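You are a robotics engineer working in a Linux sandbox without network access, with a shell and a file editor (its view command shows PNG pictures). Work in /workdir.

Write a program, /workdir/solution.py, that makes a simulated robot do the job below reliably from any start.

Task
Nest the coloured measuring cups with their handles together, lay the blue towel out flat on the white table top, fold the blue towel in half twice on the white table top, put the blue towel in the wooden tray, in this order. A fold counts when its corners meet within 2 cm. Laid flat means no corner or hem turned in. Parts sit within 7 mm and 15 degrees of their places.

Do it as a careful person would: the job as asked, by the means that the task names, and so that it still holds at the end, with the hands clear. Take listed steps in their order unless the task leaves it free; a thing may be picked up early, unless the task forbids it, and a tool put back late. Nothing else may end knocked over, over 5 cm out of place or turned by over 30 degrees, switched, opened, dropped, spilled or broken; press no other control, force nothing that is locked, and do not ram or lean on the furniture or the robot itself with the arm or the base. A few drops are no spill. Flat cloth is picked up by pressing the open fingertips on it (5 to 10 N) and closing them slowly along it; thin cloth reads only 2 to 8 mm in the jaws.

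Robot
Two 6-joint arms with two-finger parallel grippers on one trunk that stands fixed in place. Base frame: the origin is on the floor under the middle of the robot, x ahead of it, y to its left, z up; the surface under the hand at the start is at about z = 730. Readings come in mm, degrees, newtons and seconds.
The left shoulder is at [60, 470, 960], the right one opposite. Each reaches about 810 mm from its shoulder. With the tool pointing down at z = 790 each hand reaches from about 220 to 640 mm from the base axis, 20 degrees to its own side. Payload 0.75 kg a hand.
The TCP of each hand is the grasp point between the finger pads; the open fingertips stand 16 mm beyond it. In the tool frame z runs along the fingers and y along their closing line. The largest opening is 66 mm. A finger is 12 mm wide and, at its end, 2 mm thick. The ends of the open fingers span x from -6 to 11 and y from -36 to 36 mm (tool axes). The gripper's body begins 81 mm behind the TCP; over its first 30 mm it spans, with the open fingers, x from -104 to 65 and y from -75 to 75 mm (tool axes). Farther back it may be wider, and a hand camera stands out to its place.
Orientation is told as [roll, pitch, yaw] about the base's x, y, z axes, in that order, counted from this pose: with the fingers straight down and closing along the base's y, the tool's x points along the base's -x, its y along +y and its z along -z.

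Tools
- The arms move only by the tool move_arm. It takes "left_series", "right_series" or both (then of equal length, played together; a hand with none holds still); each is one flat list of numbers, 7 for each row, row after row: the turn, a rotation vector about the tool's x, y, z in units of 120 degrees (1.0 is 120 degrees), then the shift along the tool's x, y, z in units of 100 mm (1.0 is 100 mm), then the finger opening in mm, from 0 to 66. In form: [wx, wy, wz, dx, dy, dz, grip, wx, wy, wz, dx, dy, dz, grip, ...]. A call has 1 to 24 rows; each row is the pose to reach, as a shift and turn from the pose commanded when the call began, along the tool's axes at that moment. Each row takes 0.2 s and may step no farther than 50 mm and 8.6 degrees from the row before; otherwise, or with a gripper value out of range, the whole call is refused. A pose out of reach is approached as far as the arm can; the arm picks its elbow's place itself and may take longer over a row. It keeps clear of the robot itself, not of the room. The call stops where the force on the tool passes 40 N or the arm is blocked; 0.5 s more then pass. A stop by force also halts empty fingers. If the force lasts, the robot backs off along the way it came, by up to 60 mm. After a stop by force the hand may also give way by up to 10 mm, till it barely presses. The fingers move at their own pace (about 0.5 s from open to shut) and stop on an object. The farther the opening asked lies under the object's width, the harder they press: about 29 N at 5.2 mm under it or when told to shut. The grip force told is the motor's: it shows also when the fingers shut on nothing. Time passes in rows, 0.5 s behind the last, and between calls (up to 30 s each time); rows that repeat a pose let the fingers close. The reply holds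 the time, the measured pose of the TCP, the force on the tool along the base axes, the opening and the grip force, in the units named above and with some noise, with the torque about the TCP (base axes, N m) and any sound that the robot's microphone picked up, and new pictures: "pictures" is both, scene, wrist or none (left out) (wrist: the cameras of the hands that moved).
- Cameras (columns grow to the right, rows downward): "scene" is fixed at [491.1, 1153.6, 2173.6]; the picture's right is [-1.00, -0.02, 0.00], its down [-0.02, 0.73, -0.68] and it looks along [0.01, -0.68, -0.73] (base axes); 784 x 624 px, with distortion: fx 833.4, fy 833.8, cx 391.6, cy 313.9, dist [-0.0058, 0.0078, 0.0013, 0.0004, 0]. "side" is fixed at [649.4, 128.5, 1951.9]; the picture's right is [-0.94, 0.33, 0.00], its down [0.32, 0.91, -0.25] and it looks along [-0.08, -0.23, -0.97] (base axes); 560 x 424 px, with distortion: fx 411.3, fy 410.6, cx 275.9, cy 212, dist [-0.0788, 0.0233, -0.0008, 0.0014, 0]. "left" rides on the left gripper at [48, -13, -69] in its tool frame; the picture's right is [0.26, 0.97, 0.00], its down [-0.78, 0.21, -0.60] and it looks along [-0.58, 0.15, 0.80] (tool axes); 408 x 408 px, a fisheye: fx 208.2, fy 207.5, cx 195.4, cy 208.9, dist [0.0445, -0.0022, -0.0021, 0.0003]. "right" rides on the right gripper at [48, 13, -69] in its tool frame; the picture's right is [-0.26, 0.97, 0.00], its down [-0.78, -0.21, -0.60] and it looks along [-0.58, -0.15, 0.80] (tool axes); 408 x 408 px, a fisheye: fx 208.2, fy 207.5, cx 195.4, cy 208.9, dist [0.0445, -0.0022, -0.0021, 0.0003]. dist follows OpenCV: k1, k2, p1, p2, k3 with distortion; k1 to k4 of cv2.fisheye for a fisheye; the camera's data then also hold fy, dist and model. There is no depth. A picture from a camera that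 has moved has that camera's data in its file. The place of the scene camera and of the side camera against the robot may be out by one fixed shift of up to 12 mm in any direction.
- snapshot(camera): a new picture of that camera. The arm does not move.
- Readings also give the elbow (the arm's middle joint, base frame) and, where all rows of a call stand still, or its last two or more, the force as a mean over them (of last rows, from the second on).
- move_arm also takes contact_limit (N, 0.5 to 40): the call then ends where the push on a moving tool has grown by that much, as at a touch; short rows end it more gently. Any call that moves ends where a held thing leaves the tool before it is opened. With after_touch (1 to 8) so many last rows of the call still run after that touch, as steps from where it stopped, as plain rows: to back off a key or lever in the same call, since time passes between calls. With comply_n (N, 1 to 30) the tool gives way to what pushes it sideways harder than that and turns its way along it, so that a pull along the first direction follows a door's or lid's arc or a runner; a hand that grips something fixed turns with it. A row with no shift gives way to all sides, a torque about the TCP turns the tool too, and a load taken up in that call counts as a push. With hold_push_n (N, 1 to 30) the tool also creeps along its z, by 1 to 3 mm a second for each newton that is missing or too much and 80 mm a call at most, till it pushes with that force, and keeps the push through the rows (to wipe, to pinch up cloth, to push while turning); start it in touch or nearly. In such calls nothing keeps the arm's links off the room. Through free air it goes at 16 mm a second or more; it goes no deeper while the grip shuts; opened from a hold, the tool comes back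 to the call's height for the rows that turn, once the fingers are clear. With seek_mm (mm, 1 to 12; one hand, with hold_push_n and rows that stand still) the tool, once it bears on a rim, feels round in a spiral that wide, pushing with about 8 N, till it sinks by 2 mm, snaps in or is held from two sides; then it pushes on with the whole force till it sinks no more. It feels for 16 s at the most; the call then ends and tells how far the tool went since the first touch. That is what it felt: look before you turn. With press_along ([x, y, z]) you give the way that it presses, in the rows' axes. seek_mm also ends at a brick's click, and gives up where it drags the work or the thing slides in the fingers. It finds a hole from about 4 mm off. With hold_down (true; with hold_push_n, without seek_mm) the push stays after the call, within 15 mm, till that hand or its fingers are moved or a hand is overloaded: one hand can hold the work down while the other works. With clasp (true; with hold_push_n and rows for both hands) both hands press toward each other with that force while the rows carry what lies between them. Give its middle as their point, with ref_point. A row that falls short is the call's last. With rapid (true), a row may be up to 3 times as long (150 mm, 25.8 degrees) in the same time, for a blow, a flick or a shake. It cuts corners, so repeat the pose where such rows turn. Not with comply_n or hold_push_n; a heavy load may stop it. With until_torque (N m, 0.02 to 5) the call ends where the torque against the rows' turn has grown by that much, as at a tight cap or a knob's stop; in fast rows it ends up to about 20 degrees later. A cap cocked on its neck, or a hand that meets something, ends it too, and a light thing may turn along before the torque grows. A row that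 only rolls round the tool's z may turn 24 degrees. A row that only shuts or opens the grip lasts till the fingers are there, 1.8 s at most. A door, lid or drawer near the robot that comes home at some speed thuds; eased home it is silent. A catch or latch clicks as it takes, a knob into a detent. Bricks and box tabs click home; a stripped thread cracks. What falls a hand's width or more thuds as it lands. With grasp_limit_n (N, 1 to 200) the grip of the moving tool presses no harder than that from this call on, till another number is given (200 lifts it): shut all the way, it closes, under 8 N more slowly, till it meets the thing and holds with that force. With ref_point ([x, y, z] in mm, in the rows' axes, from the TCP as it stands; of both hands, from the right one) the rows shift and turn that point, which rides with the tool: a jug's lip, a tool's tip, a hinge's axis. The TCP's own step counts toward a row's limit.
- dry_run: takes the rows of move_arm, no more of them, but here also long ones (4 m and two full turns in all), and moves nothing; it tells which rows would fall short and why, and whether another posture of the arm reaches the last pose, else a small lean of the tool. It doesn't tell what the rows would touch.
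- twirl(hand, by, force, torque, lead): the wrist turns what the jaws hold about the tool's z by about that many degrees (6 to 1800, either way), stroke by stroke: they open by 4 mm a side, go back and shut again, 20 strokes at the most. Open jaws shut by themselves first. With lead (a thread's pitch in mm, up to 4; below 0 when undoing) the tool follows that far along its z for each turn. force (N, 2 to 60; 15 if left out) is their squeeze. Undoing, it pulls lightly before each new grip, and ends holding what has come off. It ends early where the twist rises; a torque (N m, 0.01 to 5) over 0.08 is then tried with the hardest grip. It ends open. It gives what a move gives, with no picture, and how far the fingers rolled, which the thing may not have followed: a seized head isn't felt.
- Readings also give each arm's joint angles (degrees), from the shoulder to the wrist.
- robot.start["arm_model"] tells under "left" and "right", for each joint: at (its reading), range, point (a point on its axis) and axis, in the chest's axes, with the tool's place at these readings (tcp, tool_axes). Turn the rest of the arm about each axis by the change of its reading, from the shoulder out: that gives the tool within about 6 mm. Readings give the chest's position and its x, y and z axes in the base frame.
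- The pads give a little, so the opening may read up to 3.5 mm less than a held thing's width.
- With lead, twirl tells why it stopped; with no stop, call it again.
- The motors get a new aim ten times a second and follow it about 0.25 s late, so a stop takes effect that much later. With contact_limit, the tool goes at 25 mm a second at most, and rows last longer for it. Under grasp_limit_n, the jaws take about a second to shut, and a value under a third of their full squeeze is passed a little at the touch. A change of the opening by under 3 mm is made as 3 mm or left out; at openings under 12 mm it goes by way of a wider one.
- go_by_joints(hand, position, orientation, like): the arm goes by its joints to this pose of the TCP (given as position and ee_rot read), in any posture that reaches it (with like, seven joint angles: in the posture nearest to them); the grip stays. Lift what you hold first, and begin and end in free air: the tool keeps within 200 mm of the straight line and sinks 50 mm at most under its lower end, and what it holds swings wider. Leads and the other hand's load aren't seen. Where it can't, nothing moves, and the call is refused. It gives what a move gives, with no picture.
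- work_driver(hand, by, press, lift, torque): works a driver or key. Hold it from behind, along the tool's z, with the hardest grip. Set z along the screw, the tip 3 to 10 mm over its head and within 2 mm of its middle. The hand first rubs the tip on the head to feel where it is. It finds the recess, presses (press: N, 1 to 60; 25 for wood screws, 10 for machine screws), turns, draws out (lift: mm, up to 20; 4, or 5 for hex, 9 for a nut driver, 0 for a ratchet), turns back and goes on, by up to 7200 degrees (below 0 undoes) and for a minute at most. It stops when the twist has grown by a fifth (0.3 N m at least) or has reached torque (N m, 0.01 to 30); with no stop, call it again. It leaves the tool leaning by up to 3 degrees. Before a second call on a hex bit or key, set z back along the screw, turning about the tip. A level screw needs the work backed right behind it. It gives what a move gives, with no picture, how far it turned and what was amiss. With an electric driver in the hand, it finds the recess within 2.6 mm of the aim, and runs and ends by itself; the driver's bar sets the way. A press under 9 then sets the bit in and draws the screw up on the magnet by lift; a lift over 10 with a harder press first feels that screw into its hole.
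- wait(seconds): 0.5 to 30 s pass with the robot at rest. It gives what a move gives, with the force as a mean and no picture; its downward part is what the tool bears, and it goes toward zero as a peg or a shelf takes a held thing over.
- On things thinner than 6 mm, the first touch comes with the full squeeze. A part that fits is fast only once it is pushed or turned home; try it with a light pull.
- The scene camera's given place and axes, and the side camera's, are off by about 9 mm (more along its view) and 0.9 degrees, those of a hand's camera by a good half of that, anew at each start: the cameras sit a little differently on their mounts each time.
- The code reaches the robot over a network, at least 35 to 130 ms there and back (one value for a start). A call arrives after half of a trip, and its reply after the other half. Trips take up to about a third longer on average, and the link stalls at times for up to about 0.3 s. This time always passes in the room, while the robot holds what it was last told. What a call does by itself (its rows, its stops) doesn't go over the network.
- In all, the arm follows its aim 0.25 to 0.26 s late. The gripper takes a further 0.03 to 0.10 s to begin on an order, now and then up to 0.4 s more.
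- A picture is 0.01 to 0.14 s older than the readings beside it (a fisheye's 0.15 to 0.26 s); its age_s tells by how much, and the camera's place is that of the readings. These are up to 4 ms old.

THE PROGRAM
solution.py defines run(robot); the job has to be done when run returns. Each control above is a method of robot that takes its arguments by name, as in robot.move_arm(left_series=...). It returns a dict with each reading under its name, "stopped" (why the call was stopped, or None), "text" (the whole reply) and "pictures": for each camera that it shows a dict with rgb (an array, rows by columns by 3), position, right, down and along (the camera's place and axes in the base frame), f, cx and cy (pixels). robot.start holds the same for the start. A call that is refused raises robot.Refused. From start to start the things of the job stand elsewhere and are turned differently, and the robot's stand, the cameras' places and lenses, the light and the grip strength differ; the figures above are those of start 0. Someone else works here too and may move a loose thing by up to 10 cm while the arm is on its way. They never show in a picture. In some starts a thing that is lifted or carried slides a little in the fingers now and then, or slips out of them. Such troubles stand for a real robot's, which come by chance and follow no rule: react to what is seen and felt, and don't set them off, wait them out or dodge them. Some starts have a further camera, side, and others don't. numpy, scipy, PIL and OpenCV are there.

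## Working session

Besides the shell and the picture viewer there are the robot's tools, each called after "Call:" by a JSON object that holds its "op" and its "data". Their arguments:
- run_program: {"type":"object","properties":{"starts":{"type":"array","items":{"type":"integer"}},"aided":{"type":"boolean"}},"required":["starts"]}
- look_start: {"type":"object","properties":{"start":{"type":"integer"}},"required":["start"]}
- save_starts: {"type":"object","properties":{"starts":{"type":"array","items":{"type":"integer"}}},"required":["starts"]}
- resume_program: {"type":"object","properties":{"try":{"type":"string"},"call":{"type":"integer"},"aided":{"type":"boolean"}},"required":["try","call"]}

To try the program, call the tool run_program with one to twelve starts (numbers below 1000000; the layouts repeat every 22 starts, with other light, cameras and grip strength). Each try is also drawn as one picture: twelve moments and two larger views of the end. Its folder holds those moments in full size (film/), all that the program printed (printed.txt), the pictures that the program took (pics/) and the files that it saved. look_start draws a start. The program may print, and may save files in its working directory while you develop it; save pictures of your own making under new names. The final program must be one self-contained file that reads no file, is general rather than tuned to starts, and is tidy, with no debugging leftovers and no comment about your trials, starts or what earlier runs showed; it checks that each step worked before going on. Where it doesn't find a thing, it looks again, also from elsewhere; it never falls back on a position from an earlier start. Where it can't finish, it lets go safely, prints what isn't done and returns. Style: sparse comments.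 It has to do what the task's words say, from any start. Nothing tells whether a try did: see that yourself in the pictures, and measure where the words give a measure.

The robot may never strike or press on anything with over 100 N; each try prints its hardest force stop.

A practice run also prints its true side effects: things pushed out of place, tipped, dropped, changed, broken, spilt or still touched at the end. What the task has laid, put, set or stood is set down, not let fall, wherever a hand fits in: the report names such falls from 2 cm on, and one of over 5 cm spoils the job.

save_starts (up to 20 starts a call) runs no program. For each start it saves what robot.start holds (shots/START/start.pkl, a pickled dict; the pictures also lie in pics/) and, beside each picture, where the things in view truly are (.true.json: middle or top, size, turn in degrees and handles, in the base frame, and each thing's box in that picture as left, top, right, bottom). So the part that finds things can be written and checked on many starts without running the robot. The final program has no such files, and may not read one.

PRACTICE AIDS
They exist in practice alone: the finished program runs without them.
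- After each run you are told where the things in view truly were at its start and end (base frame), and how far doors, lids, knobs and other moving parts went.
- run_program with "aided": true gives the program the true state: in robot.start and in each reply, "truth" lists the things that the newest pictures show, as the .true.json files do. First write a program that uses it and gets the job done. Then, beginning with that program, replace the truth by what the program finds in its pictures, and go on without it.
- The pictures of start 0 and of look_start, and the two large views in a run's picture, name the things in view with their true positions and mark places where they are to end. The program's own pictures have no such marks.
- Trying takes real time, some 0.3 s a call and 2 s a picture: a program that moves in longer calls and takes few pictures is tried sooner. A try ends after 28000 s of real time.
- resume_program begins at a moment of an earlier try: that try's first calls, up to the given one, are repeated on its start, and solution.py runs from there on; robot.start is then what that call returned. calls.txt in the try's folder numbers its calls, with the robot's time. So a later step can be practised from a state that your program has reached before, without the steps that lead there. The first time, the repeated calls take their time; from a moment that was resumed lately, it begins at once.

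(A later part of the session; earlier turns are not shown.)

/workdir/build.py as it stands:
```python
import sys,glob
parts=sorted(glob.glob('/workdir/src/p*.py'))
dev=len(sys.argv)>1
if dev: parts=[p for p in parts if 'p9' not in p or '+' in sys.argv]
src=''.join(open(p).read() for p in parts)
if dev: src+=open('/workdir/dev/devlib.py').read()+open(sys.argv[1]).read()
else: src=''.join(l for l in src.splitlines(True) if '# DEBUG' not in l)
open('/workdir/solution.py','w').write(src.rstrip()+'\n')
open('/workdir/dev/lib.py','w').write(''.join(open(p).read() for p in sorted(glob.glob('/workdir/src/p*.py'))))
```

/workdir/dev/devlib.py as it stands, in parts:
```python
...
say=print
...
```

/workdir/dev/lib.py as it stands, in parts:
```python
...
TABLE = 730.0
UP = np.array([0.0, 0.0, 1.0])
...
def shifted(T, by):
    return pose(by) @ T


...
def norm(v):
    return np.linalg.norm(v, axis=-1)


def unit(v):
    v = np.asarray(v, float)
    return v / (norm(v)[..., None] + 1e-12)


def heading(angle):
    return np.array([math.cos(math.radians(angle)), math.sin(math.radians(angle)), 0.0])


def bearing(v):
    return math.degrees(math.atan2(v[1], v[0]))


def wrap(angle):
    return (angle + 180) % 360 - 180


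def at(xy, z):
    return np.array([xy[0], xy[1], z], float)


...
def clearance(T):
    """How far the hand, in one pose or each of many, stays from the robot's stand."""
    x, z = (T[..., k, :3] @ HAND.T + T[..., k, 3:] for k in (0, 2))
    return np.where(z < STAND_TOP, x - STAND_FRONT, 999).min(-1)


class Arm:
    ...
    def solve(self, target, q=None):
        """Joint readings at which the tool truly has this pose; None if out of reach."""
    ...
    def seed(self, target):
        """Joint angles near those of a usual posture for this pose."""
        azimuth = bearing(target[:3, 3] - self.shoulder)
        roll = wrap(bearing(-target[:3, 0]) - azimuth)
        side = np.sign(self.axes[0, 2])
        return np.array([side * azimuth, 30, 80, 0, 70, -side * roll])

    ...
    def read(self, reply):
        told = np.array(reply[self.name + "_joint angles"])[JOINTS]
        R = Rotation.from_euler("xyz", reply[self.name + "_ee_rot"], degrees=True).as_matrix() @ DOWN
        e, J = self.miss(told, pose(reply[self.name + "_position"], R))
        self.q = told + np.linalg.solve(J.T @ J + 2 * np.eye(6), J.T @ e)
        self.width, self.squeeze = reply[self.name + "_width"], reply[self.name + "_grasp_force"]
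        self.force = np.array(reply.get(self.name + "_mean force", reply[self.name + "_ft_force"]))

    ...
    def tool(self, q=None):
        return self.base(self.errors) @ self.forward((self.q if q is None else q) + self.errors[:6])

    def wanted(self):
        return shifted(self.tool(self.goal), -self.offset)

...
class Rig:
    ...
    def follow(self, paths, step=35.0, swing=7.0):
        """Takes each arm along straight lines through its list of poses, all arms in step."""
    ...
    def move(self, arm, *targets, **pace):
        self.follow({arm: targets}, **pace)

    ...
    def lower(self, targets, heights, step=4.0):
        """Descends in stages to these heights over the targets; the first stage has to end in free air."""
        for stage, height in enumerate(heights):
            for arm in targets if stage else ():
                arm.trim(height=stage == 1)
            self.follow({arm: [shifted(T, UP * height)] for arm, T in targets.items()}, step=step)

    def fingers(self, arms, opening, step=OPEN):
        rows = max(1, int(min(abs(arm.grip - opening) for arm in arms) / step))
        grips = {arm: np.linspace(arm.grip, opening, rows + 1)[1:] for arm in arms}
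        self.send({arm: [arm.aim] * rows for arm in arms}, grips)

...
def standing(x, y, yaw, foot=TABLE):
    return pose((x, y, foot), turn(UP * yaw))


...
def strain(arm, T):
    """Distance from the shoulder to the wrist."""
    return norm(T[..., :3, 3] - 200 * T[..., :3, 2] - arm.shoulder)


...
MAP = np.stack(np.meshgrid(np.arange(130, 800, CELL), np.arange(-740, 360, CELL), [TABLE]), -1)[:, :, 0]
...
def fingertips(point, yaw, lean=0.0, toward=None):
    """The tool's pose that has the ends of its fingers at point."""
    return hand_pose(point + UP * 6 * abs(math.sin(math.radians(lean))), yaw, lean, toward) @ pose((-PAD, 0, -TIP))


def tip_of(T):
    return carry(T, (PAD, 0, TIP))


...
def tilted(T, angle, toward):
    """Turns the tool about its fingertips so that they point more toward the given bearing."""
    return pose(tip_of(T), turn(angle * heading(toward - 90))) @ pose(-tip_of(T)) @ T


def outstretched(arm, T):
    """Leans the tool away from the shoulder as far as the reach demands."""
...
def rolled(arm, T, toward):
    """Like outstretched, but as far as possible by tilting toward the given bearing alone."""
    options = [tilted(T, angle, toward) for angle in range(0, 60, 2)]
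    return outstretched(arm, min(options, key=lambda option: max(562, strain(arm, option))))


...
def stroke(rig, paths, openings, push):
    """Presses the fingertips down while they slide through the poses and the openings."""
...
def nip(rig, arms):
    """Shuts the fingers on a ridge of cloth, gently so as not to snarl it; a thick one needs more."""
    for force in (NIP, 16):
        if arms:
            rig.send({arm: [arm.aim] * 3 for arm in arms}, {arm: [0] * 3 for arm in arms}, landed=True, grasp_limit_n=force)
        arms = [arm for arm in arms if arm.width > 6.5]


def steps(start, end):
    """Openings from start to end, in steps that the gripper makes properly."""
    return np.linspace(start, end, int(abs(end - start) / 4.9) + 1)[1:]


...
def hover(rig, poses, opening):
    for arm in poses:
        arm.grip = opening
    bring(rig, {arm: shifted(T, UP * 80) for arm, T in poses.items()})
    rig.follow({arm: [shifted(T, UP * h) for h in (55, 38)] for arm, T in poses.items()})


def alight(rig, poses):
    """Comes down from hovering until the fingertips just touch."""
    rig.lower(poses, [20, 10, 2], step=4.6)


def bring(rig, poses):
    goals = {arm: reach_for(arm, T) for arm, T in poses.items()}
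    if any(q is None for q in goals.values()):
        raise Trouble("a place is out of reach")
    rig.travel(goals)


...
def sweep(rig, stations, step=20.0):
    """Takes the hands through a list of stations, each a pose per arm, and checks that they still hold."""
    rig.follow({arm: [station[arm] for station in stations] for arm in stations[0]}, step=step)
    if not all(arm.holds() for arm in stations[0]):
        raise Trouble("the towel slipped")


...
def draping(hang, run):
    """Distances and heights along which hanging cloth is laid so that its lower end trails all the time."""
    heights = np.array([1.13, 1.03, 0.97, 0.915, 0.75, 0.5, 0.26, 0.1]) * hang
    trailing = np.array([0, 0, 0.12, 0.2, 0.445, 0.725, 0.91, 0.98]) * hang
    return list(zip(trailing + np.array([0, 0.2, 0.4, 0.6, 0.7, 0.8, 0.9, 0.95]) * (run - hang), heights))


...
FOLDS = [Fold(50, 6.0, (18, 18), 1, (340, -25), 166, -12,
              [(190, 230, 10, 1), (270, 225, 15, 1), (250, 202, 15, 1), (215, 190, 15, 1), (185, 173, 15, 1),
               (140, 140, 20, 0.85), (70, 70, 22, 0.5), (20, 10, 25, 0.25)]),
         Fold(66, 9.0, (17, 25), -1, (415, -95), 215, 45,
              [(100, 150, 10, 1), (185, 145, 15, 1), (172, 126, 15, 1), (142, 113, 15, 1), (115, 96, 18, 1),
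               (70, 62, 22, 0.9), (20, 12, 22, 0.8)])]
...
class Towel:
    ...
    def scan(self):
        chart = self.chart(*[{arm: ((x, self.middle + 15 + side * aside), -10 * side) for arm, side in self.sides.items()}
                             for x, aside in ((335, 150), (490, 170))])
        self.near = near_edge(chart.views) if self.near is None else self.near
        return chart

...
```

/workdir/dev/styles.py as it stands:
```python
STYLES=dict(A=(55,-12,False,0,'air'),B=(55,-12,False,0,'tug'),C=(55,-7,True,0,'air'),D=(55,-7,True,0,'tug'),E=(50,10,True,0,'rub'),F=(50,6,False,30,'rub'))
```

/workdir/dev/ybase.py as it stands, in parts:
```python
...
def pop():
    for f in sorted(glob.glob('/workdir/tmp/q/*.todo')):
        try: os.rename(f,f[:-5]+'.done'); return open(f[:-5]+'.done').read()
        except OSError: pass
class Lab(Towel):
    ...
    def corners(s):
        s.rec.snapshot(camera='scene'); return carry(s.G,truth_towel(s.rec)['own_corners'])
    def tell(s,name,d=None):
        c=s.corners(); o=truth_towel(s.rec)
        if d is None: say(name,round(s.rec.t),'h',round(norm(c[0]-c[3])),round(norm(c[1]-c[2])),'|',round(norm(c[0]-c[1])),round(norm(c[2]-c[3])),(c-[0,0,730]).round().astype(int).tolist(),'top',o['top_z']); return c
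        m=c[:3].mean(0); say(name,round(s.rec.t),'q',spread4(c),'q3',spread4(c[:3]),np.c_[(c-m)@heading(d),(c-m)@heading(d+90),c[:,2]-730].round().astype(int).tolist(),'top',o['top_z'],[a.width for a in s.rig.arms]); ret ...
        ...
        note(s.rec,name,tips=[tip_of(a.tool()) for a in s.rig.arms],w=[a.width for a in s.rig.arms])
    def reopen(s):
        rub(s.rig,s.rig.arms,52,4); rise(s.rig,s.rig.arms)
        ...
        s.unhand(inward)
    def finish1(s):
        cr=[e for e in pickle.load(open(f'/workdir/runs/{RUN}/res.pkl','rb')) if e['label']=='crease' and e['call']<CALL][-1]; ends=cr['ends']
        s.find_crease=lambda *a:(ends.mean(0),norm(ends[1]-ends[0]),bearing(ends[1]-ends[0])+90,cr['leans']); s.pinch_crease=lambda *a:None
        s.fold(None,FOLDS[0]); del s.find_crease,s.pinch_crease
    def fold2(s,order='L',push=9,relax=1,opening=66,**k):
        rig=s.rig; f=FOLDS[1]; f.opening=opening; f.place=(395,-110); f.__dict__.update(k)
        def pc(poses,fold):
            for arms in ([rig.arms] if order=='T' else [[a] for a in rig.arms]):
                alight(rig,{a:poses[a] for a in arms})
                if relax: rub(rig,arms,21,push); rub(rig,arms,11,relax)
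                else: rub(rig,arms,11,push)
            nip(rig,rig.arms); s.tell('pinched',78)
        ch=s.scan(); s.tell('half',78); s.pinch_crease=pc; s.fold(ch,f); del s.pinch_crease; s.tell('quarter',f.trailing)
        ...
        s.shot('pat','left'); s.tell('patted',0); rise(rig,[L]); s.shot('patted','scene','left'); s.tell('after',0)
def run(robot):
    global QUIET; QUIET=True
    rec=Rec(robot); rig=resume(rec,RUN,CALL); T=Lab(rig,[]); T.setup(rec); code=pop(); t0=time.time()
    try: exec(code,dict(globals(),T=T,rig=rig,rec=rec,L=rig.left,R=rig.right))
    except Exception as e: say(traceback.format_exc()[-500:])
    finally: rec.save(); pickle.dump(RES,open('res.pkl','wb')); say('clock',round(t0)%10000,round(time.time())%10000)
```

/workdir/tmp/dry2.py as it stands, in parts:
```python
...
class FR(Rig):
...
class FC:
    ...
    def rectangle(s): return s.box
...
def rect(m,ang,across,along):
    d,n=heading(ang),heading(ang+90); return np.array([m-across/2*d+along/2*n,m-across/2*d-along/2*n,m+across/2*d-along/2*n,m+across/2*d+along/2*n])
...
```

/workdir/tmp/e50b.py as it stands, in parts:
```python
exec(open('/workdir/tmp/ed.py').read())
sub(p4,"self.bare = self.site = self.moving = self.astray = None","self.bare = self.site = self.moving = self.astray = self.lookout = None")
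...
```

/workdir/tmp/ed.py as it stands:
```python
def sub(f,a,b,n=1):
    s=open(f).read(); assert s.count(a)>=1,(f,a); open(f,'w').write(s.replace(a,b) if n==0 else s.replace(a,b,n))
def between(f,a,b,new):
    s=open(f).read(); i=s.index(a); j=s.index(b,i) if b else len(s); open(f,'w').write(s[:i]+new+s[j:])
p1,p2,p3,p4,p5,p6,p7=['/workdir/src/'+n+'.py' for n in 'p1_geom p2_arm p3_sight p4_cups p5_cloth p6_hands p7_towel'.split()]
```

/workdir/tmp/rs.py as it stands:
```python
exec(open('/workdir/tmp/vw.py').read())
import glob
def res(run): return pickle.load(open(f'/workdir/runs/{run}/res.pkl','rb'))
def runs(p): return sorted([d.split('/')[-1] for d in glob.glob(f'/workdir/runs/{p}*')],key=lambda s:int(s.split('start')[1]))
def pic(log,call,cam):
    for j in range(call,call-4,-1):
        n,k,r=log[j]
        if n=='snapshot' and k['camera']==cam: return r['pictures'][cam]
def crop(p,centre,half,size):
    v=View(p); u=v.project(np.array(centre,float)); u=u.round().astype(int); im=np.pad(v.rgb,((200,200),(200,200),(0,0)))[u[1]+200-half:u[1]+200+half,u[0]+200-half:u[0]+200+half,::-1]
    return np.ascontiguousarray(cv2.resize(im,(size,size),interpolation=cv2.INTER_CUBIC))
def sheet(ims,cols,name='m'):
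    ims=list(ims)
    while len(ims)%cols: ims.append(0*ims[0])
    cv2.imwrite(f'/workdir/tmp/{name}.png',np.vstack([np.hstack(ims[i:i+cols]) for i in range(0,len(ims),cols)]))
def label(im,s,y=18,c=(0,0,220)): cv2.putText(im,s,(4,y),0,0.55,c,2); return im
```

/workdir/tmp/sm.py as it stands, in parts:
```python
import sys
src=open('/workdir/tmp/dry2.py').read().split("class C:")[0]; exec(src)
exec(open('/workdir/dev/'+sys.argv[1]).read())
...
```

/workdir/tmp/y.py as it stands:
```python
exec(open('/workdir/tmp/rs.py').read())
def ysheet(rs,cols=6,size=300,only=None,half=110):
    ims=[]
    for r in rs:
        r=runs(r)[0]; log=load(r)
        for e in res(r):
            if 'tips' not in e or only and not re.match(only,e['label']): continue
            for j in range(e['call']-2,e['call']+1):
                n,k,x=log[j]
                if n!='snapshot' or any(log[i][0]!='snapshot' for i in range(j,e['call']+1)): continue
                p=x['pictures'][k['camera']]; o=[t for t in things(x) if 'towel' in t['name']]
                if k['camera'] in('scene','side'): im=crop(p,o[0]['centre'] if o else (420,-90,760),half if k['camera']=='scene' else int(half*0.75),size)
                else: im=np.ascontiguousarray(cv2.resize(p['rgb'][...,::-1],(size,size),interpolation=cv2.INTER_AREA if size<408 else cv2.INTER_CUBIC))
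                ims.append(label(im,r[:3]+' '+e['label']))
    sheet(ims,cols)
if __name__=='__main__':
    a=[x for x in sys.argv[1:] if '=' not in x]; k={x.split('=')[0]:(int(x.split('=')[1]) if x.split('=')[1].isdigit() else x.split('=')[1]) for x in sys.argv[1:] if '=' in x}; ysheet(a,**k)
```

```bash
cd /workdir; python3 - <<'E'
s=open('dev/ybase.py').read()
a=s.index("    def reopen(s):"); b=s.index("    def finish1(s):"); c=s.index("    def fold2(s,"); d=s.index("def run(robot):")
open('dev/ybase_old.py','w').write(s)
new='''
    def jaw(s,low,inward,opening,roll,lean=0,flip=0):
        between=math.cos(math.radians(roll))*heading(inward)+math.sin(math.radians(roll))*UP
        return tilted(fingertips(low+between*max(opening,3)/2,inward-90+flip,lean*(-1 if flip else 1)),roll,inward)
    def edge_pose(s,pin,inward,opening,high,most,lean=0):
        opening=max(opening,high+2); roll=min(most,math.degrees(math.asin(high/opening)))
        between=-math.cos(math.radians(roll))*heading(inward)+math.sin(math.radians(roll))*UP
        return tilted(fingertips(pin+between*opening/2,inward-90,lean),roll,inward)
    def spine(s,depth=22,inset=24,opening=40,high=4,most=30,push=4):
        rig,R=s.rig,s.rig.right; box=s.box=s.scan().rectangle(); s.tell('half',0); say('box',box[:,:2].round().tolist())
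        s.e=e=unit(box[3]-box[0]); s.b=bearing(e)-90; s.i=i=heading(s.b); s.pin=pin=box[0]+inset*i+depth*e; s.inset=inset; s.rdepth=depth; P=lambda o:s.edge_pose(pin,s.b+90,o,high,most)
        hover(rig,{R:P(opening)},opening); alight(rig,{R:P(opening)}); s.shot('sp0','right')
        os_=steps(opening,11); stroke(rig,{R:[shifted(P(o),UP*2) for o in os_]},os_,push); nip(rig,[R]); s.shot('sp1','right'); say('spine jaw',R.width,R.squeeze)
    def rpose(s,along,inward,h,tilt=25): return outstretched(s.rig.right,tilted(fingertips(s.pin+along*s.e+inward*s.i+UP*h,s.b),tilt,s.b+90))
    def lift(s,*pts):
        sweep(s.rig,[{s.rig.right:s.rpose(*p)} for p in pts],15)
    def lpose(s,along,depth,h,opening=30,roll=50,lean=0): return s.jaw(s.box[0]+along*s.e+depth*s.i+UP*h,s.b,opening,roll,lean)
    def rel(s,name):
        c=s.corners(); k=norm(c-s.box[3]).argsort(); c=c[k]-s.box[0]; r=np.c_[c@s.e,c@s.i,c[:,2]]; say(name,round(s.rec.t),r.round().astype(int).tolist(),[a.width for a in s.rig.arms]); return r
    def enter(s,along=75,depth=16,opening=30,roll=50):
        rig,L=s.rig,s.rig.left; P=lambda d,h:s.lpose(along,d,h,opening,roll); L.grip=opening
        bring(rig,{L:P(-40,80)}); rig.move(L,P(-25,45)); rig.lower({L:P(-20,3)},[20,10,1]); s.shot('out','left','scene')
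        rig.move(L,P(depth,3),step=6); s.shot('in','left'); s.state=along,depth,opening,roll
    def trace(s,to,step=8):
        rig,L=s.rig,s.rig.left; along,depth,opening,roll=s.state; rig.move(L,s.lpose(to,depth,3,opening,roll),step=step); s.state=to,depth,opening,roll; s.shot('tr%d'%to,'left'); s.rel('traced')
    def bite(s,depth=24):
        rig,L=s.rig,s.rig.left; along,_,opening,roll=s.state; rig.move(L,s.lpose(along,depth,3,opening,roll),step=4)
        os_=steps(opening,8); stroke(rig,{L:[s.lpose(along,depth,4,o,roll) for o in os_]},os_,0); nip(rig,[L]); s.shot('bite','left','scene'); r=s.rel('bitten')
    def st(s,c,h,b,roll,dw=0):
        L,R=s.rig.arms; n=heading(b+90); c=at(c,TABLE+h); w=s.width+dw
        P={L:tilted(fingertips(c+w/2*n,b-90,10),roll,b),R:tilted(tilted(fingertips(c-w/2*n+s.ahead*heading(b),b),22,b+90),roll/2,b)}
        return {a:rolled(a,T,b) for a,T in P.items()}
    def udrape(s,width=170,x0=300,y=-70,ahead=4):
        rig=s.rig; s.width,s.ahead=width,ahead; m=(tip_of(rig.left.wanted())+tip_of(rig.right.wanted()))/2; d=s.i; hang=292-20
        sweep(rig,[s.st(m+x*d,h,s.b,r,dw) for x,h,r,dw in((10,90,35,-6),(50,170,20,-3),(70,hang+30,10,0))])
        sweep(rig,[s.st((x0+60,y),hang+45,s.b/2,10),s.st((x0,y),hang+40,0,10)]); s.shot('uhang','scene','left'); s.tell('uhang',0); say('span',norm(tip_of(rig.left.tool())-tip_of(rig.right.tool())),[a.force for a in rig.arms])
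        path=draping(hang,hang+35)[:6]
        sweep(rig,[s.st((x0+x,y),h,0,10) for x,h in path],15); s.shot('ulaid','scene','left','right'); c=s.tell('ulaid',0)
        low=c[c[:,2]<760]; say('low',low.round().tolist(),'hands',[tip_of(a.tool()).round() for a in rig.arms]); s.low=low[low[:,2].argmin()]; s.y=y; s.turn=(x0+path[-1][0],path[-1][1])
    def uclose(s,back=18,aside=35,roll=45):
        rig=s.rig; xe=s.low[0]; xp=xe+back; y=s.low[1]-aside-s.width/2
        sweep(rig,[s.st((x,y),h,0,r) for x,h,r in((xe+146,105,20),(xp+55,62,35),(xp+12,28,roll),(xp,18,roll))],12)
        s.end=lambda h:s.st((xp,y),h,0,roll); rig.lower(s.end(7),[6,1]); s.shot('uclosed','scene','left','right'); s.tell('closed',0)
    def uopen(s):
        rig=s.rig; L,R=rig.arms; T=s.end(7); rig.follow({a:[shifted(T[a],UP*4)] for a in rig.arms}); rig.fingers(rig.arms,14)
        rig.follow({L:[shifted(T[L],UP*h-x*heading(0)) for x,h in((25,12),(40,30),(45,70))],R:[shifted(T[R],UP*h-x*heading(90)) for x,h in((18,14),(30,35),(34,70))]},step=10)
        s.shot('ufree','scene','left','right'); s.tell('quarter',0)
'''
open('dev/ybase.py','w').write(s[:a]+s[b:c]+new.lstrip('\n')+s[d:])
E
cat > tmp/q/10.todo <<'E'
FOLDS[0].trailing=25; FOLDS[0].place=(380,-115)
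T.finish1(); T.spine(); T.lift((0,0,12),(8,4,60),(15,8,100)); T.shot('lifted','scene'); r=T.rel('lifted')
T.enter(); T.trace(110); T.trace(round(r[0,0]-38)); T.bite(); T.udrape(); T.uclose(); T.uopen(); T.scan()
E
cat > tmp/dry3.py <<'E'
src=open('/workdir/tmp/dry2.py').read().split("cases=[")[0]; exec(src)
y=open('/workdir/dev/ybase.py').read(); exec(y[:y.index('def run(robot)')])
def dry(code,trailing,place):
    rig=FR(); T=Lab(rig,[]); rig.tw=T; T.heights=np.zeros(MAP.shape[:2],np.float32); T.lane=(-400,200); T.near=205; T.tray=standing(414,-475,0,736); rig.label='x'; T.rec=rig
    ch=FC(); ch.box=rect(at(place,TABLE)+107*heading(trailing),trailing,212,290); globals()['Chart']=lambda *a:ch
    def shot(name,*a): rig.label='after '+name
    T.shot=shot; T.finish1=lambda:None; T.tell=lambda *a:np.array([[345,35,731.]]*4); T.rel=lambda *a:np.array([[200.,0,0]]*4); T.corners=lambda:ch.box
    exec(code,dict(globals(),T=T,rig=rig,L=rig.left,R=rig.right)); _p(rig.close,round(rig.t))
import glob
for f in sorted(glob.glob('/workdir/tmp/q/*.todo')):
    code=open(f).read(); exec(code.split('\n')[0]); dry(code,FOLDS[0].trailing,FOLDS[0].place)
E
python3 tmp/dry3.py; python3 build.py dev/ybase.py
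```

```text
box [[320.0, 17.0], [442.0, -246.0], [634.0, -156.0], [512.0, 106.0]]
spine jaw 3 8Traceback (most recent call last):
  File "/workdir/tmp/dry3.py", line 11, in <module>
    code=open(f).read(); exec(code.split('\n')[0]); dry(code,FOLDS[0].trailing,FOLDS[0].place)
                                                    ~~~^^^^^^^^^^^^^^^^^^^^^^^^^^^^^^^^^^^^^^^
  File "/workdir/tmp/dry3.py", line 8, in dry
    exec(code,dict(globals(),T=T,rig=rig,L=rig.left,R=rig.right)); _p(rig.close,round(rig.t))
    ~~~~^^^^^^^^^^^^^^^^^^^^^^^^^^^^^^^^^^^^^^^^^^^^^^^^^^^^^^^^^
  File "<string>", line 3, in <module>
  File "<string>", line 44, in enter
  File "<string>", line 1498, in bring
Trouble: a place is out of reach
```

```bash
cd /workdir; cat > tmp/k5.py <<'E'
src=open('/workdir/tmp/dry2.py').read().split("cases=[")[0]; exec(src)
y=open('/workdir/dev/ybase.py').read(); exec(y[:y.index('def run(robot)')])
rig=FR(); T=Lab(rig,[]); L,R=rig.arms; _p(L.limits.T)
for b in (-90,-65,-40):
  for p in ((384,40),(490,70),(490,0),(360,20)):
    for roll in (30,40,50):
        o=[]
        for h in (3,60):
            P=T.jaw(at(p,TABLE+h),b,30,roll); q=None
            for q4 in (70,30):
                sd=L.seed(P); sd[4]=q4; q=L.solve(P,sd) if q is None else q
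            o.append((round(strain(L,P)),None if q is None else q.round().astype(int).tolist()))
        _p(b,p,roll,o)
E
python3 tmp/k5.py
```

```text
[[-175. -104.    2. -175. -105. -175.]
 [ 175.   70.  178.  175.  126.  175.]]
-90 (384, 40) 30 [(466, [45, 43, 91, 46, 28, -166]), (465, [45, 36, 92, 39, 33, -158])]
-90 (384, 40) 40 [(445, None), (442, None)]
-90 (384, 40) 50 [(430, None), (424, None)]
-90 (490, 70) 30 [(527, [35, 53, 71, 39, 41, -166]), (526, [35, 46, 72, 35, 46, -161])]
-90 (490, 70) 40 [(510, None), (508, None)]
-90 (490, 70) 50 [(499, None), (493, None)]
-90 (490, 0) 30 [(570, [40, 62, 52, 32, 47, -152]), (570, [40, 56, 52, 30, 52, -149])]
-90 (490, 0) 40 [(551, [38, 59, 61, 50, 40, -170]), (548, [38, 53, 63, 47, 44, -165])]
-90 (490, 0) 50 [(537, None), (532, None)]
-90 (360, 20) 30 [(465, [49, 43, 92, 45, 26, -162]), (464, [49, 36, 92, 38, 31, -154])]
-90 (360, 20) 40 [(443, None), (440, None)]
-90 (360, 20) 50 [(426, None), (420, None)]
-65 (384, 40) 30 [(447, [50, 41, 97, 31, 13, -127]), (447, [50, 33, 97, 22, 19, -117])]
-65 (384, 40) 40 [(418, None), (415, [49, 32, 106, 71, 8, -167])]
-65 (384, 40) 50 [(395, None), (388, None)]
-65 (490, 70) 30 [(501, [38, 48, 80, 31, 25, -136]), (501, [38, 42, 81, 26, 30, -130])]
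-65 (490, 70) 40 [(474, None), (471, [37, 39, 90, 54, 20, -159])]
-65 (490, 70) 50 [(453, None), (447, None)]
-65 (490, 0) 30 [(548, [44, 57, 63, 21, 31, -120]), (547, [44, 51, 63, 18, 37, -117])]
-65 (490, 0) 40 [(520, [43, 54, 74, 46, 18, -146]), (517, [43, 47, 75, 37, 22, -136])]
-65 (490, 0) 50 [(497, None), (491, None)]
-65 (360, 20) 30 [(449, [54, 41, 97, 23, 12, -116]), (448, [54, 34, 97, 16, 19, -109])]
-65 (360, 20) 40 [(419, None), (416, [53, 32, 105, 66, 6, -159])]
-65 (360, 20) 50 [(396, [52, 41, 110, -21, -25, -73]), (389, [52, 32, 112, -31, -18, -62])]
-40 (384, 40) 30 [(449, [55, 41, 96, -29, 14, -43]), (448, [55, 34, 97, -19, 20, -53])]
-40 (384, 40) 40 [(420, [56, 40, 104, -102, 10, 31]), (417, [56, 32, 105, -67, 10, -5])]
-40 (384, 40) 50 [(398, [58, 41, 110, -141, 22, 71]), (391, [58, 32, 112, -128, 17, 57])]
-40 (490, 70) 30 [(494, [43, 47, 83, -3, 18, -78]), (494, [43, 41, 83, -2, 25, -80])]
-40 (490, 70) 40 [(464, [43, 45, 92, -43, 2, -39]), (461, [43, 38, 93, -14, 8, -68])]
-40 (490, 70) 50 [(440, [43, 46, 99, 16, -17, -97]), (434, [43, 37, 101, 26, -11, -108])]
-40 (490, 0) 30 [(545, [48, 56, 64, -7, 28, -71]), (545, [48, 50, 64, -5, 34, -73])]
-40 (490, 0) 40 [(515, [49, 53, 76, -26, 12, -52]), (512, [49, 46, 77, -17, 17, -61])]
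-40 (490, 0) 50 [(491, [49, 52, 84, -121, 8, 44]), (485, [49, 44, 86, -85, 6, 7])]
-40 (360, 20) 30 [(453, [59, 42, 95, -32, 16, -36]), (453, [59, 34, 95, -23, 22, -46])]
-40 (360, 20) 40 [(425, [61, 41, 103, -94, 12, 26]), (422, [61, 33, 104, -65, 13, -3])]
-40 (360, 20) 50 [(403, [62, 42, 109, -132, 23, 65]), (396, [62, 33, 110, -118, 19, 50])]
```

```bash
cd /workdir; cat > tmp/k5.py <<'E'
src=open('/workdir/tmp/dry2.py').read().split("cases=[")[0]; exec(src)
y=open('/workdir/dev/ybase.py').read(); exec(y[:y.index('def run(robot)')])
rig=FR(); T=Lab(rig,[]); L,R=rig.arms
for b,ps in ((-100,((400,0),(510,-20))),(-90,((400,20),(510,20),(400,-20),(510,-20))),(-80,((400,10),(510,30))),(0,((370,20),(400,-20),(420,20)))):
  for p in ps:
    for roll in (35,45,52):
        o=[]
        for flip in (0,180):
            P=T.jaw(at(p,TABLE+3),b,30,roll,0,flip); q=None
            for q4,q3 in ((70,0),(30,50),(30,-50)):
                sd=L.seed(P); sd[4]=q4; sd[3]=q3; sd[5]=wrap(sd[5]-q3); q=L.solve(P,sd) if q is None else q
            o.append((None if q is None else q.round().astype(int).tolist()))
        _p(b,p,roll,round(strain(L,P)),round(float(clearance(P))),o)
E
python3 tmp/k5.py
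```

```text
-100 (400, 0) 35 513 149 [None, [44, 51, 76, 49, 39, 5]]
-100 (400, 0) 45 499 152 [[41, 51, 83, 70, 38, 164], [41, 52, 81, 69, 39, -15]]
-100 (400, 0) 52 492 153 [[40, 52, 85, 82, 42, 151], [39, 53, 83, 81, 42, -28]]
-100 (510, -20) 35 608 259 [None, None]
-100 (510, -20) 45 596 262 [None, None]
-100 (510, -20) 52 590 263 [None, None]
-90 (400, 20) 35 484 148 [None, [44, 47, 86, 54, 29, 6]]
-90 (400, 20) 45 466 148 [None, [41, 47, 91, 80, 31, -21]]
-90 (400, 20) 52 457 148 [None, [39, 48, 94, 95, 35, -36]]
-90 (510, 20) 35 567 258 [[36, 61, 56, 41, 45, -163], [36, 62, 54, 40, 46, 18]]
-90 (510, 20) 45 552 258 [None, [33, 61, 61, 59, 43, 0]]
-90 (510, 20) 52 544 257 [[32, 60, 66, 73, 43, 166], [32, 61, 64, 72, 43, -13]]
-90 (400, -20) 35 513 148 [[47, 51, 78, 48, 30, -164], [47, 51, 77, 47, 31, 17]]
-90 (400, -20) 45 493 148 [None, [45, 51, 83, 74, 29, -11]]
-90 (400, -20) 52 483 148 [None, [43, 52, 86, 92, 33, -29]]
-90 (510, -20) 35 592 258 [[39, 68, 41, 36, 50, -154], None]
-90 (510, -20) 45 575 258 [[37, 65, 51, 55, 43, -172], [37, 66, 49, 54, 44, 10]]
-90 (510, -20) 52 566 257 [None, [35, 66, 54, 67, 43, -4]]
-80 (400, 10) 35 479 139 [[47, 46, 89, 53, 21, -163], [46, 46, 88, 53, 22, 17]]
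-80 (400, 10) 45 456 138 [None, [44, 46, 94, 91, 22, -22]]
-80 (400, 10) 52 444 137 [[43, 47, 98, -67, -31, -44], [43, 47, 98, 111, 27, -43]]
-80 (510, 30) 35 547 249 [[37, 57, 65, 41, 36, -156], [36, 57, 63, 41, 37, 24]]
-80 (510, 30) 45 527 248 [None, [34, 56, 71, 65, 32, 0]]
-80 (510, 30) 52 517 247 [None, [33, 56, 75, 82, 34, -18]]
0 (370, 20) 35 492 71 [[65, 49, 82, -46, 43, 13], [65, 48, 84, -47, 42, -166]]
0 (370, 20) 45 483 56 [[69, 50, 85, -61, 46, 29], [68, 49, 87, -62, 45, -150]]
0 (370, 20) 52 479 -8 [[71, 52, 86, -70, 50, 38], [71, 51, 88, -71, 49, -141]]
0 (400, -20) 35 540 101 [[64, 57, 64, -40, 49, 3], None]
0 (400, -20) 45 530 86 [[67, 58, 68, -55, 49, 18], [67, 57, 70, -56, 48, -161]]
0 (400, -20) 52 526 22 [[69, 59, 70, -65, 52, 27], [69, 58, 72, -66, 51, -152]]
0 (420, 20) 35 514 121 [[60, 52, 75, -43, 43, 5], None]
0 (420, 20) 45 502 106 [[63, 53, 79, -60, 44, 22], [63, 52, 80, -61, 43, -157]]
0 (420, 20) 52 497 42 [[65, 54, 80, -71, 47, 33], [65, 54, 82, -72, 47, -146]]
```

```bash
cd /workdir; python3 - <<'E'
exec(open('/workdir/tmp/ed.py').read())
f='/workdir/dev/ybase.py'
sub(f,"s.b,opening,roll,lean)\n    def rel","s.b,opening,roll,lean,180)\n    def rel")
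sub(f,"fingertips(c+w/2*n,b-90,10)","fingertips(c+w/2*n,b+90,-10)")
E
sed -i 's/trailing=25; FOLDS\[0\].place=(380,-115)/trailing=3; FOLDS[0].place=(350,-125)/' tmp/q/10.todo; python3 tmp/dry3.py; python3 build.py dev/ybase.py
```

```text
box [[343.0, 20.0], [359.0, -270.0], [570.0, -259.0], [555.0, 31.0]]
spine jaw 3 8Traceback (most recent call last):
  File "/workdir/tmp/dry3.py", line 11, in <module>
    code=open(f).read(); exec(code.split('\n')[0]); dry(code,FOLDS[0].trailing,FOLDS[0].place)
                                                    ~~~^^^^^^^^^^^^^^^^^^^^^^^^^^^^^^^^^^^^^^^
  File "/workdir/tmp/dry3.py", line 8, in dry
    exec(code,dict(globals(),T=T,rig=rig,L=rig.left,R=rig.right)); _p(rig.close,round(rig.t))
    ~~~~^^^^^^^^^^^^^^^^^^^^^^^^^^^^^^^^^^^^^^^^^^^^^^^^^^^^^^^^^
  File "<string>", line 3, in <module>
  File "<string>", line 57, in udrape
  File "<string>", line 1508, in sweep
  File "<string>", line 378, in follow
Trouble: the left hand cannot reach [535.  -0. 813.]
```

```bash
cd /workdir; python3 - <<'E'
exec(open('/workdir/tmp/ed.py').read())
f='/workdir/dev/ybase.py'
sub(f,"fingertips(c+w/2*n,b+90,-10)","fingertips(c+w/2*n,b+90,-12*heading(b)[0])")
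sub(f,"for x,h,r,dw in((10,90,35,-6),(50,170,20,-3),(70,hang+30,10,0))])","for x,h,r,dw in((5,90,45,-8),(25,180,35,-3),(40,hang+30,25,0))])")
sub(f,"d=s.i; hang=292-20","d=s.i-0.8*s.e; hang=292-20")
E
python3 tmp/dry3.py; python3 build.py dev/ybase.py
```

```text
box [[343.0, 20.0], [359.0, -270.0], [570.0, -259.0], [555.0, 31.0]]
spine jaw 3 8
     ! after bite left tip [ 486.  -36. 1062.] wrist [ 455.  167. 1125.] q [37. 30. 72. 81. 40. -3.] step 17 touch False
span 170.0539634872146 [array([-5.1,  7.2, -1.9]), array([ 2.2,  1.4, -2.4])]
low [[345.0, 35.0, 731.0], [345.0, 35.0, 731.0], [345.0, 35.0, 731.0], [345.0, 35.0, 731.0]] hands [array([525.,  15., 867.]), array([ 529., -155.,  866.])]Traceback (most recent call last):
  File "/workdir/tmp/dry3.py", line 11, in <module>
    code=open(f).read(); exec(code.split('\n')[0]); dry(code,FOLDS[0].trailing,FOLDS[0].place)
                                                    ~~~^^^^^^^^^^^^^^^^^^^^^^^^^^^^^^^^^^^^^^^
  File "/workdir/tmp/dry3.py", line 8, in dry
    exec(code,dict(globals(),T=T,rig=rig,L=rig.left,R=rig.right)); _p(rig.close,round(rig.t))
    ~~~~^^^^^^^^^^^^^^^^^^^^^^^^^^^^^^^^^^^^^^^^^^^^^^^^^^^^^^^^^
  File "<string>", line 3, in <module>
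  File "<string>", line 64, in uclose
  File "<string>", line 1508, in sweep
  File "<string>", line 378, in follow
Trouble: the left hand cannot reach [410.   5. 804.]
```

```bash
cd /workdir; python3 - <<'E'
exec(open('/workdir/tmp/ed.py').read())
f='/workdir/dev/ybase.py'
between(f,"    def udrape(","def run(robot):",'''    def udrape(s,width=170,o=(305,-45),B=-18,ahead=4):
        rig=s.rig; s.width,s.ahead,s.B=width,ahead,B; m=(tip_of(rig.left.wanted())+tip_of(rig.right.wanted()))/2; d=s.i-0.8*s.e; hang=292-20; o=at(o,TABLE); D=heading(B)
        sweep(rig,[s.st(m+x*d,h,s.b,r,dw) for x,h,r,dw in((5,90,45,-8),(25,180,35,-3),(40,hang+30,25,0))])
        sweep(rig,[s.st(o+60*D,hang+45,(s.b+B)/2,10),s.st(o,hang+40,B,10)]); s.shot('uhang','scene','left'); s.tell('uhang',B); say('span',norm(tip_of(rig.left.tool())-tip_of(rig.right.tool())),[a.force for a in rig.arms])
        path=draping(hang,hang+35)[:6]
        sweep(rig,[s.st(o+x*D,h,B,10) for x,h in path],15); s.shot('ulaid','scene','left','right'); c=s.tell('ulaid',B)
        low=c[c[:,2]<760]; say('low',low.round().tolist(),'hands',[tip_of(a.tool()).round() for a in rig.arms]); s.low=low[low[:,2].argmin()]
    def uclose(s,back=18,aside=35,roll=45):
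        rig=s.rig; B=s.B; D=heading(B); p=s.low+back*D-(aside+s.width/2)*heading(B+90)
        sweep(rig,[s.st(p+x*D,h,B,r) for x,h,r in((146-back,105,20),(55,62,35),(12,28,roll),(0,18,roll))],12)
        s.end=lambda h:s.st(p,h,B,roll); rig.lower(s.end(7),[6,1]); s.shot('uclosed','scene','left','right'); s.tell('closed',B)
    def uopen(s):
        rig=s.rig; L,R=rig.arms; T=s.end(7); rig.follow({a:[shifted(T[a],UP*4)] for a in rig.arms}); rig.fingers(rig.arms,14)
        rig.follow({L:[shifted(T[L],UP*h-x*heading(s.B)) for x,h in((25,12),(36,30),(36,70))],R:[shifted(T[R],UP*h-x*heading(s.B+90)) for x,h in((18,14),(30,35),(34,70))]},step=10)
        s.shot('ufree','scene','left','right'); s.tell('quarter',s.B)
''')
sub('/workdir/tmp/dry3.py',"[[345,35,731.]]","[[380,55,731.]]")
E
grep -n "def between" -A4 tmp/ed.py; tail -8 dev/ybase.py; python3 tmp/dry3.py; python3 build.py dev/ybase.py
```

```text
3:def between(f,a,b,new):
4-    s=open(f).read(); i=s.index(a); j=s.index(b,i) if b else len(s); open(f,'w').write(s[:i]+new+s[j:])
5-p1,p2,p3,p4,p5,p6,p7=['/workdir/src/'+n+'.py' for n in 'p1_geom p2_arm p3_sight p4_cups p5_cloth p6_hands p7_towel'.split()]
        rig.follow({L:[shifted(T[L],UP*h-x*heading(s.B)) for x,h in((25,12),(36,30),(36,70))],R:[shifted(T[R],UP*h-x*heading(s.B+90)) for x,h in((18,14),(30,35),(34,70))]},step=10)
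        s.shot('ufree','scene','left','right'); s.tell('quarter',s.B)
def run(robot):
    global QUIET; QUIET=True
    rec=Rec(robot); rig=resume(rec,RUN,CALL); T=Lab(rig,[]); T.setup(rec); code=pop(); t0=time.time()
    try: exec(code,dict(globals(),T=T,rig=rig,rec=rec,L=rig.left,R=rig.right))
    except Exception as e: say(traceback.format_exc()[-500:])
    finally: rec.save(); pickle.dump(RES,open('res.pkl','wb')); say('clock',round(t0)%10000,round(time.time())%10000)
box [[343.0, 20.0], [359.0, -270.0], [570.0, -259.0], [555.0, 31.0]]
spine jaw 3 8
     ! after bite left tip [ 484.  -35. 1063.] wrist [ 452.  167. 1128.] q [37. 30. 73. 80. 40. -2.] step 19 touch False
span 170.05233649342887 [array([-5.1,  7.2, -1.9]), array([ 2.2,  1.4, -2.4])]
low [[380.0, 55.0, 731.0], [380.0, 55.0, 731.0], [380.0, 55.0, 731.0], [380.0, 55.0, 731.0]] hands [array([545., -34., 867.]), array([ 497., -197.,  866.])]Traceback (most recent call last):
  File "/workdir/tmp/dry3.py", line 11, in <module>
    code=open(f).read(); exec(code.split('\n')[0]); dry(code,FOLDS[0].trailing,FOLDS[0].place)
                                                    ~~~^^^^^^^^^^^^^^^^^^^^^^^^^^^^^^^^^^^^^^^
  File "/workdir/tmp/dry3.py", line 8, in dry
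    exec(code,dict(globals(),T=T,rig=rig,L=rig.left,R=rig.right)); _p(rig.close,round(rig.t))
    ~~~~^^^^^^^^^^^^^^^^^^^^^^^^^^^^^^^^^^^^^^^^^^^^^^^^^^^^^^^^^
  File "<string>", line 3, in <module>
  File "<string>", line 64, in uclose
  File "<string>", line 1508, in sweep
  File "<string>", line 378, in follow
Trouble: the left hand cannot reach [390.  20. 769.]
```

```bash
cd /workdir; python3 - <<'E'
exec(open('/workdir/tmp/ed.py').read())
f='/workdir/dev/ybase.py'
sub(f,"b+90,-12*heading(b)[0])","b+90,0)")
sub(f,"o=(305,-45),B=-18","o=(305,-65),B=-10")
sub(f,"aside=35,roll=45","aside=35,roll=40")
sub('/workdir/tmp/dry3.py',"[[380,55,731.]]","[[365,45,731.]]")
sub('/workdir/tmp/dry3.py',"def shot(name,*a): rig.label='after '+name","def shot(name,*a): rig.label='after '+name; _p(name,*[a.goal.round() for a in rig.arms])")
E
python3 tmp/dry3.py; python3 build.py dev/ybase.py
```

```text
box [[343.0, 20.0], [359.0, -270.0], [570.0, -259.0], [555.0, 31.0]]
sp0 [40. 34. 56.  3. 74. 34.] [ 59.  52.  68.  -2.  56. 147.]
sp1 [40. 34. 56.  3. 74. 34.] [ 63.  49.  76. -22.  46. 165.]
spine jaw 3 8
lifted [40. 34. 56.  3. 74. 34.] [ 62.  39.  76. -23.  53. 161.]
out [ 37.  47.  96.  93.  34. -35.] [ 62.  39.  76. -23.  53. 161.]
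in [ 40.  50.  89.  90.  32. -27.] [ 62.  39.  76. -23.  53. 161.]
tr110 [ 37.  53.  81.  81.  34. -20.] [ 62.  39.  76. -23.  53. 161.]
tr162 [34. 60. 66. 70. 39. -9.] [ 62.  39.  76. -23.  53. 161.]
bite [34. 61. 65. 71. 39. -9.] [ 62.  39.  76. -23.  53. 161.]
     ! after bite left tip [ 486.  -37. 1062.] wrist [ 449.  165. 1125.] q [37. 29. 73. 81. 38. -4.] step 24 touch False
uhang [ 66.  14.  77. -15.  65. 155.] [ 47. -15. 114.  16.  46.  48.]
span 170.04820344026572 [array([-5.1,  7.2, -1.9]), array([ 2.2,  1.4, -2.4])]
ulaid [ 54.  52.  57. -49.  42. 167.] [24. 30. 85. 24. 49. 20.]
low [[365.0, 45.0, 731.0], [365.0, 45.0, 731.0], [365.0, 45.0, 731.0], [365.0, 45.0, 731.0]] hands [array([542., -20., 866.]), array([ 516., -189.,  866.])]Traceback (most recent call last):
  File "/workdir/tmp/dry3.py", line 11, in <module>
    code=open(f).read(); exec(code.split('\n')[0]); dry(code,FOLDS[0].trailing,FOLDS[0].place)
                                                    ~~~^^^^^^^^^^^^^^^^^^^^^^^^^^^^^^^^^^^^^^^
  File "/workdir/tmp/dry3.py", line 8, in dry
    exec(code,dict(globals(),T=T,rig=rig,L=rig.left,R=rig.right)); _p(rig.close,round(rig.t))
    ~~~~^^^^^^^^^^^^^^^^^^^^^^^^^^^^^^^^^^^^^^^^^^^^^^^^^^^^^^^^^
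  File "<string>", line 3, in <module>
  File "<string>", line 64, in uclose
  File "<string>", line 1508, in sweep
  File "<string>", line 378, in follow
Trouble: the left hand cannot reach [380.   9. 769.]
```

```bash
cd /workdir; python3 - <<'E'
exec(open('/workdir/tmp/ed.py').read())
f='/workdir/dev/ybase.py'
sub(f,"aside=35,roll=40","aside=35,roll=22")
sub(f,"o=(305,-65),B=-10","o=(305,-50),B=-15")
sub(f,"(55,62,35)","(55,62,20)")
sub(f,"((5,90,45,-8),(25,180,35,-3),(40,hang+30,25,0))])","((5,90,45,-8),(25,180,35,-3),(40,hang+30,25,0))]); s.shot('up','scene')")
sub(f,"rig.right.wanted()))/2; d=s.i","rig.right.wanted()))/2; d=s.i")
sub(f,"s.st(o,hang+40,B,10)])","s.st(o,hang+40,B,10)],14)")
E
python3 tmp/dry3.py; python3 build.py dev/ybase.py
```

```text
box [[343.0, 20.0], [359.0, -270.0], [570.0, -259.0], [555.0, 31.0]]
sp0 [40. 34. 56.  3. 74. 34.] [ 59.  52.  68.  -2.  56. 147.]
sp1 [40. 34. 56.  3. 74. 34.] [ 63.  49.  76. -22.  46. 165.]
spine jaw 3 8
lifted [40. 34. 56.  3. 74. 34.] [ 62.  39.  76. -23.  53. 161.]
out [ 37.  47.  96.  93.  34. -35.] [ 62.  39.  76. -23.  53. 161.]
in [ 40.  50.  89.  90.  32. -27.] [ 62.  39.  76. -23.  53. 161.]
tr110 [ 37.  53.  81.  81.  34. -20.] [ 62.  39.  76. -23.  53. 161.]
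tr162 [34. 60. 66. 70. 39. -9.] [ 62.  39.  76. -23.  53. 161.]
bite [34. 61. 65. 71. 39. -9.] [ 62.  39.  76. -23.  53. 161.]
up [ 35.  37.  68.  85.  45. -10.] [ 67.  17.  74. -24.  78. 156.]
     ! after up left tip [ 486.  -36. 1062.] wrist [ 450.  166. 1127.] q [37. 29. 73. 80. 38. -3.] step 21 touch False
uhang [ 62.  14.  76.  -8.  67. 143.] [ 52. -14. 113.  10.  45.  61.]
span 170.04753003731253 [array([-5.1,  7.2, -1.9]), array([ 2.2,  1.4, -2.4])]
ulaid [ 53.  51.  58. -47.  37. 163.] [25. 27. 90. 23. 46. 26.]
low [[365.0, 45.0, 731.0], [365.0, 45.0, 731.0], [365.0, 45.0, 731.0], [365.0, 45.0, 731.0]] hands [array([545., -26., 866.]), array([ 504., -191.,  866.])]
     ! after ulaid right tip [ 362. -165.  774.] wrist [ 307. -235.  969.] q [ 42.  22. 123.  22.  10.  35.] step 5 touch False
     ! after ulaid right tip [ 339. -152.  752.] wrist [ 280. -224.  945.] q [ 47.  25. 125.  24.   3.  38.] step 2 touch False
     ! after ulaid right tip [ 339. -152.  747.] wrist [ 280. -223.  940.] q [ 47.  26. 125.  29.   2.  33.] step 4 touch False
uclosed [ 61.  47.  81. -23.  38. 158.] [ 47.  27. 126.  33.   2.  29.]
     ! after uclosed right tip [ 335. -154.  753.] wrist [ 278. -226.  946.] q [ 47.  25. 126.  29.   3.  33.] step 4 touch False
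     ! after uclosed right tip [ 335. -154.  753.] wrist [ 278. -226.  946.] q [ 47.  25. 126.  29.   3.  33.] step 0 touch False
     ! after uclosed right tip [ 335. -161.  756.] wrist [ 277. -233.  949.] q [ 46.  24. 127.  33.   3.  28.] step 6 touch False
ufree [ 64.  35.  88. -22.  43. 158.] [ 44.  11. 132.  16.  12.  43.]
{'x': 65, 'after sp0': 88, 'after sp1': 71, 'after lifted': 7, 'after out': 2, 'after in': 7, 'after tr110': 34, 'after tr162': 46, 'after bite': 47, 'after up': 85, 'after uhang': 68, 'after ulaid': 58, 'after uclosed': 62, 'after ufree': 91} 70
```

```bash
cd /workdir; python3 - <<'E'
exec(open('/workdir/tmp/ed.py').read())
f='/workdir/dev/ybase.py'
sub(f,",b),22,b+90),roll/2,b)}",",b),22 if b<-40 else 8,b+90),0,b)}")
E
sed -i 's/(15,8,100))/(18,12,120))/; s/T.enter(); T.trace(110)/T.enter(92); T.trace(125)/' tmp/q/10.todo; python3 tmp/dry3.py | tail -6; python3 build.py dev/ybase.py
```

```text
span 170.04694959393294 [array([-5.1,  7.2, -1.9]), array([ 2.2,  1.4, -2.4])]
ulaid [ 53.  51.  58. -47.  37. 163.] [28. 35. 74. 10. 65. 39.]
low [[365.0, 45.0, 731.0], [365.0, 45.0, 731.0], [365.0, 45.0, 731.0], [365.0, 45.0, 731.0]] hands [array([545., -26., 866.]), array([ 504., -191.,  866.])]
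uclosed [ 61.  47.  81. -23.  38. 158.] [ 45.  31. 111.  12.  30.  51.]
ufree [ 64.  35.  88. -22.  43. 158.] [ 42.  17. 117.  11.  38.  50.]
{'x': 65, 'after sp0': 88, 'after sp1': 61, 'after lifted': 19, 'after out': 17, 'after in': 23, 'after tr125': 51, 'after tr162': 51, 'after bite': 52, 'after up': 80, 'after uhang': 46, 'after ulaid': 38, 'after uclosed': 37, 'after ufree': 76} 70
```

Call:
{"op": "resume_program", "data": {"try": "055_start72", "call": 427, "aided": true}}

```text
start 72: the program ran to its end; ended at 680 s after 75 calls; force stops 0; side effects: checked towel is still touched; picture: runs/064_start72/film.png
truly, at the start (base frame, mm): plastic measure middle [520.0, 187.0, 753.0], turned 2.0 degrees; plastic measure middle [644.0, -54.0, 753.0], turned -12.0 degrees; plastic measure middle [290.0, 296.0, 753.0], turned 106.0 degrees; plastic measure middle [330.0, 135.0, 752.0], turned -177.0 degrees; plastic measure middle [539.0, 321.0, 752.0], turned -12.0 degrees; plastic measure middle [375.0, 22.0, 752.0], turned -179.0 degrees; plastic measure middle [256.0, -59.0, 751.0], turned -8.0 degrees; blue towel middle [467.0, -225.0, 763.0], its own corners [[522.0, -235.0, 731.0], [405.0, -333.0, 731.0], [485.0, -299.0, 757.0], [450.0, -86.0, 731.0]], 19% lying open; white table top top [545.0, -140.0, 730.0], turned 90.0 degrees; wooden tray top [414.0, -475.0, 736.0], turned -94.0 degrees
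truly, at the end (base frame, mm): plastic measure middle [432.0, 303.0, 753.0], turned 58.0 degrees; plastic measure middle [434.0, 304.0, 757.0], turned 58.0 degrees; plastic measure middle [433.0, 304.0, 761.0], turned 58.0 degrees; plastic measure middle [429.0, 303.0, 764.0], turned 60.0 degrees; plastic measure middle [428.0, 304.0, 768.0], turned 57.0 degrees; plastic measure middle [427.0, 305.0, 771.0], turned 55.0 degrees; plastic measure middle [429.0, 304.0, 775.0], turned 58.0 degrees; blue towel middle [472.0, -100.0, 781.0], its own corners [[529.0, 11.0, 876.0], [551.0, 8.0, 867.0], [352.0, -9.0, 731.0], [373.0, 1.0, 744.0]], 34% lying open; white table top top [545.0, -140.0, 730.0], turned 90.0 degrees; wooden tray top [414.0, -475.0, 736.0], turned -94.0 degrees; wooden tray middle [414.0, -475.0, 745.0], turned -94.0 degrees
half 622 q 303 q3 303 [[-8, 103, 1], [-6, 97, 2], [15, -199, 1], [-7, -174, 1]] top 739.0 [65.7, 65.5]
box [[349.0, 20.0], [367.0, -270.0], [582.0, -255.0], [562.0, 42.0]]
spine jaw 2.5 7.2
lifted 639 [[196, -10, 3], [193, -16, 1], [167, 260, 1], [186, 288, 1]] [65.7, 2.5]
traced 654 [[175, -3, 3], [173, -14, 1], [163, 256, 1], [180, 285, 1]] [29.7, 2.5]
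traced 657 [[197, -5, 1], [191, 6, 3], [162, 256, 1], [179, 285, 1]] [29.8, 2.5]
bitten 663 [[196, 2, 3], [190, 15, 14], [162, 256, 1], [179, 285, 1]] [3.3, 2.5]
uhang 673 q 317 q3 317 [[-17, 19, 331], [-4, 22, 313], [20, -41, 22], [-16, -17, 58]] top 1069.0 [2.8, 2.5]
span 167.12015363390907 [array([-0.3,  0.3, -4.3]), array([-3.4, -3.2, -2.7])]
ulaid 680 q 242 q3 242 [[48, 21, 146], [70, 23, 137], [-118, -44, 1], [-100, -29, 14]] top 882.0 [2.8, 2.4]
low [[353.0, -10.0, 731.0], [374.0, 0.0, 744.0]] hands [array([544., -29., 866.]), array([ 506., -189.,  868.])]
^^^^^^^^^^^^^^^^^^^^^^^^^^^^^^^^^^^^^^^^^^^^^^^^^^^^^^^^^^^^^^^^^^^^^^^^^^^^^^^^^^^^^
  File "solution.py", line 1508, in sweep
    rig.follow({arm: [station[arm] for station in stations] for arm in stations[0]}, step=step)
    ~~~~~~~~~~^^^^^^^^^^^^^^^^^^^^^^^^^^^^^^^^^^^^^^^^^^^^^^^^^^^^^^^^^^^^^^^^^^^^^^^^^^^^^^^^^
  File "solution.py", line 378, in follow
    raise Trouble(f"the {arm.name} hand cannot reach {T[:3, 3].round()}")
<run_path>.Trouble: the left hand cannot reach [474. -76. 843.]

clock 8606 8766
```

```bash
cd /workdir; python3 tmp/y.py 064 cols=6 size=320 half=80
```

```text
(no output)
```

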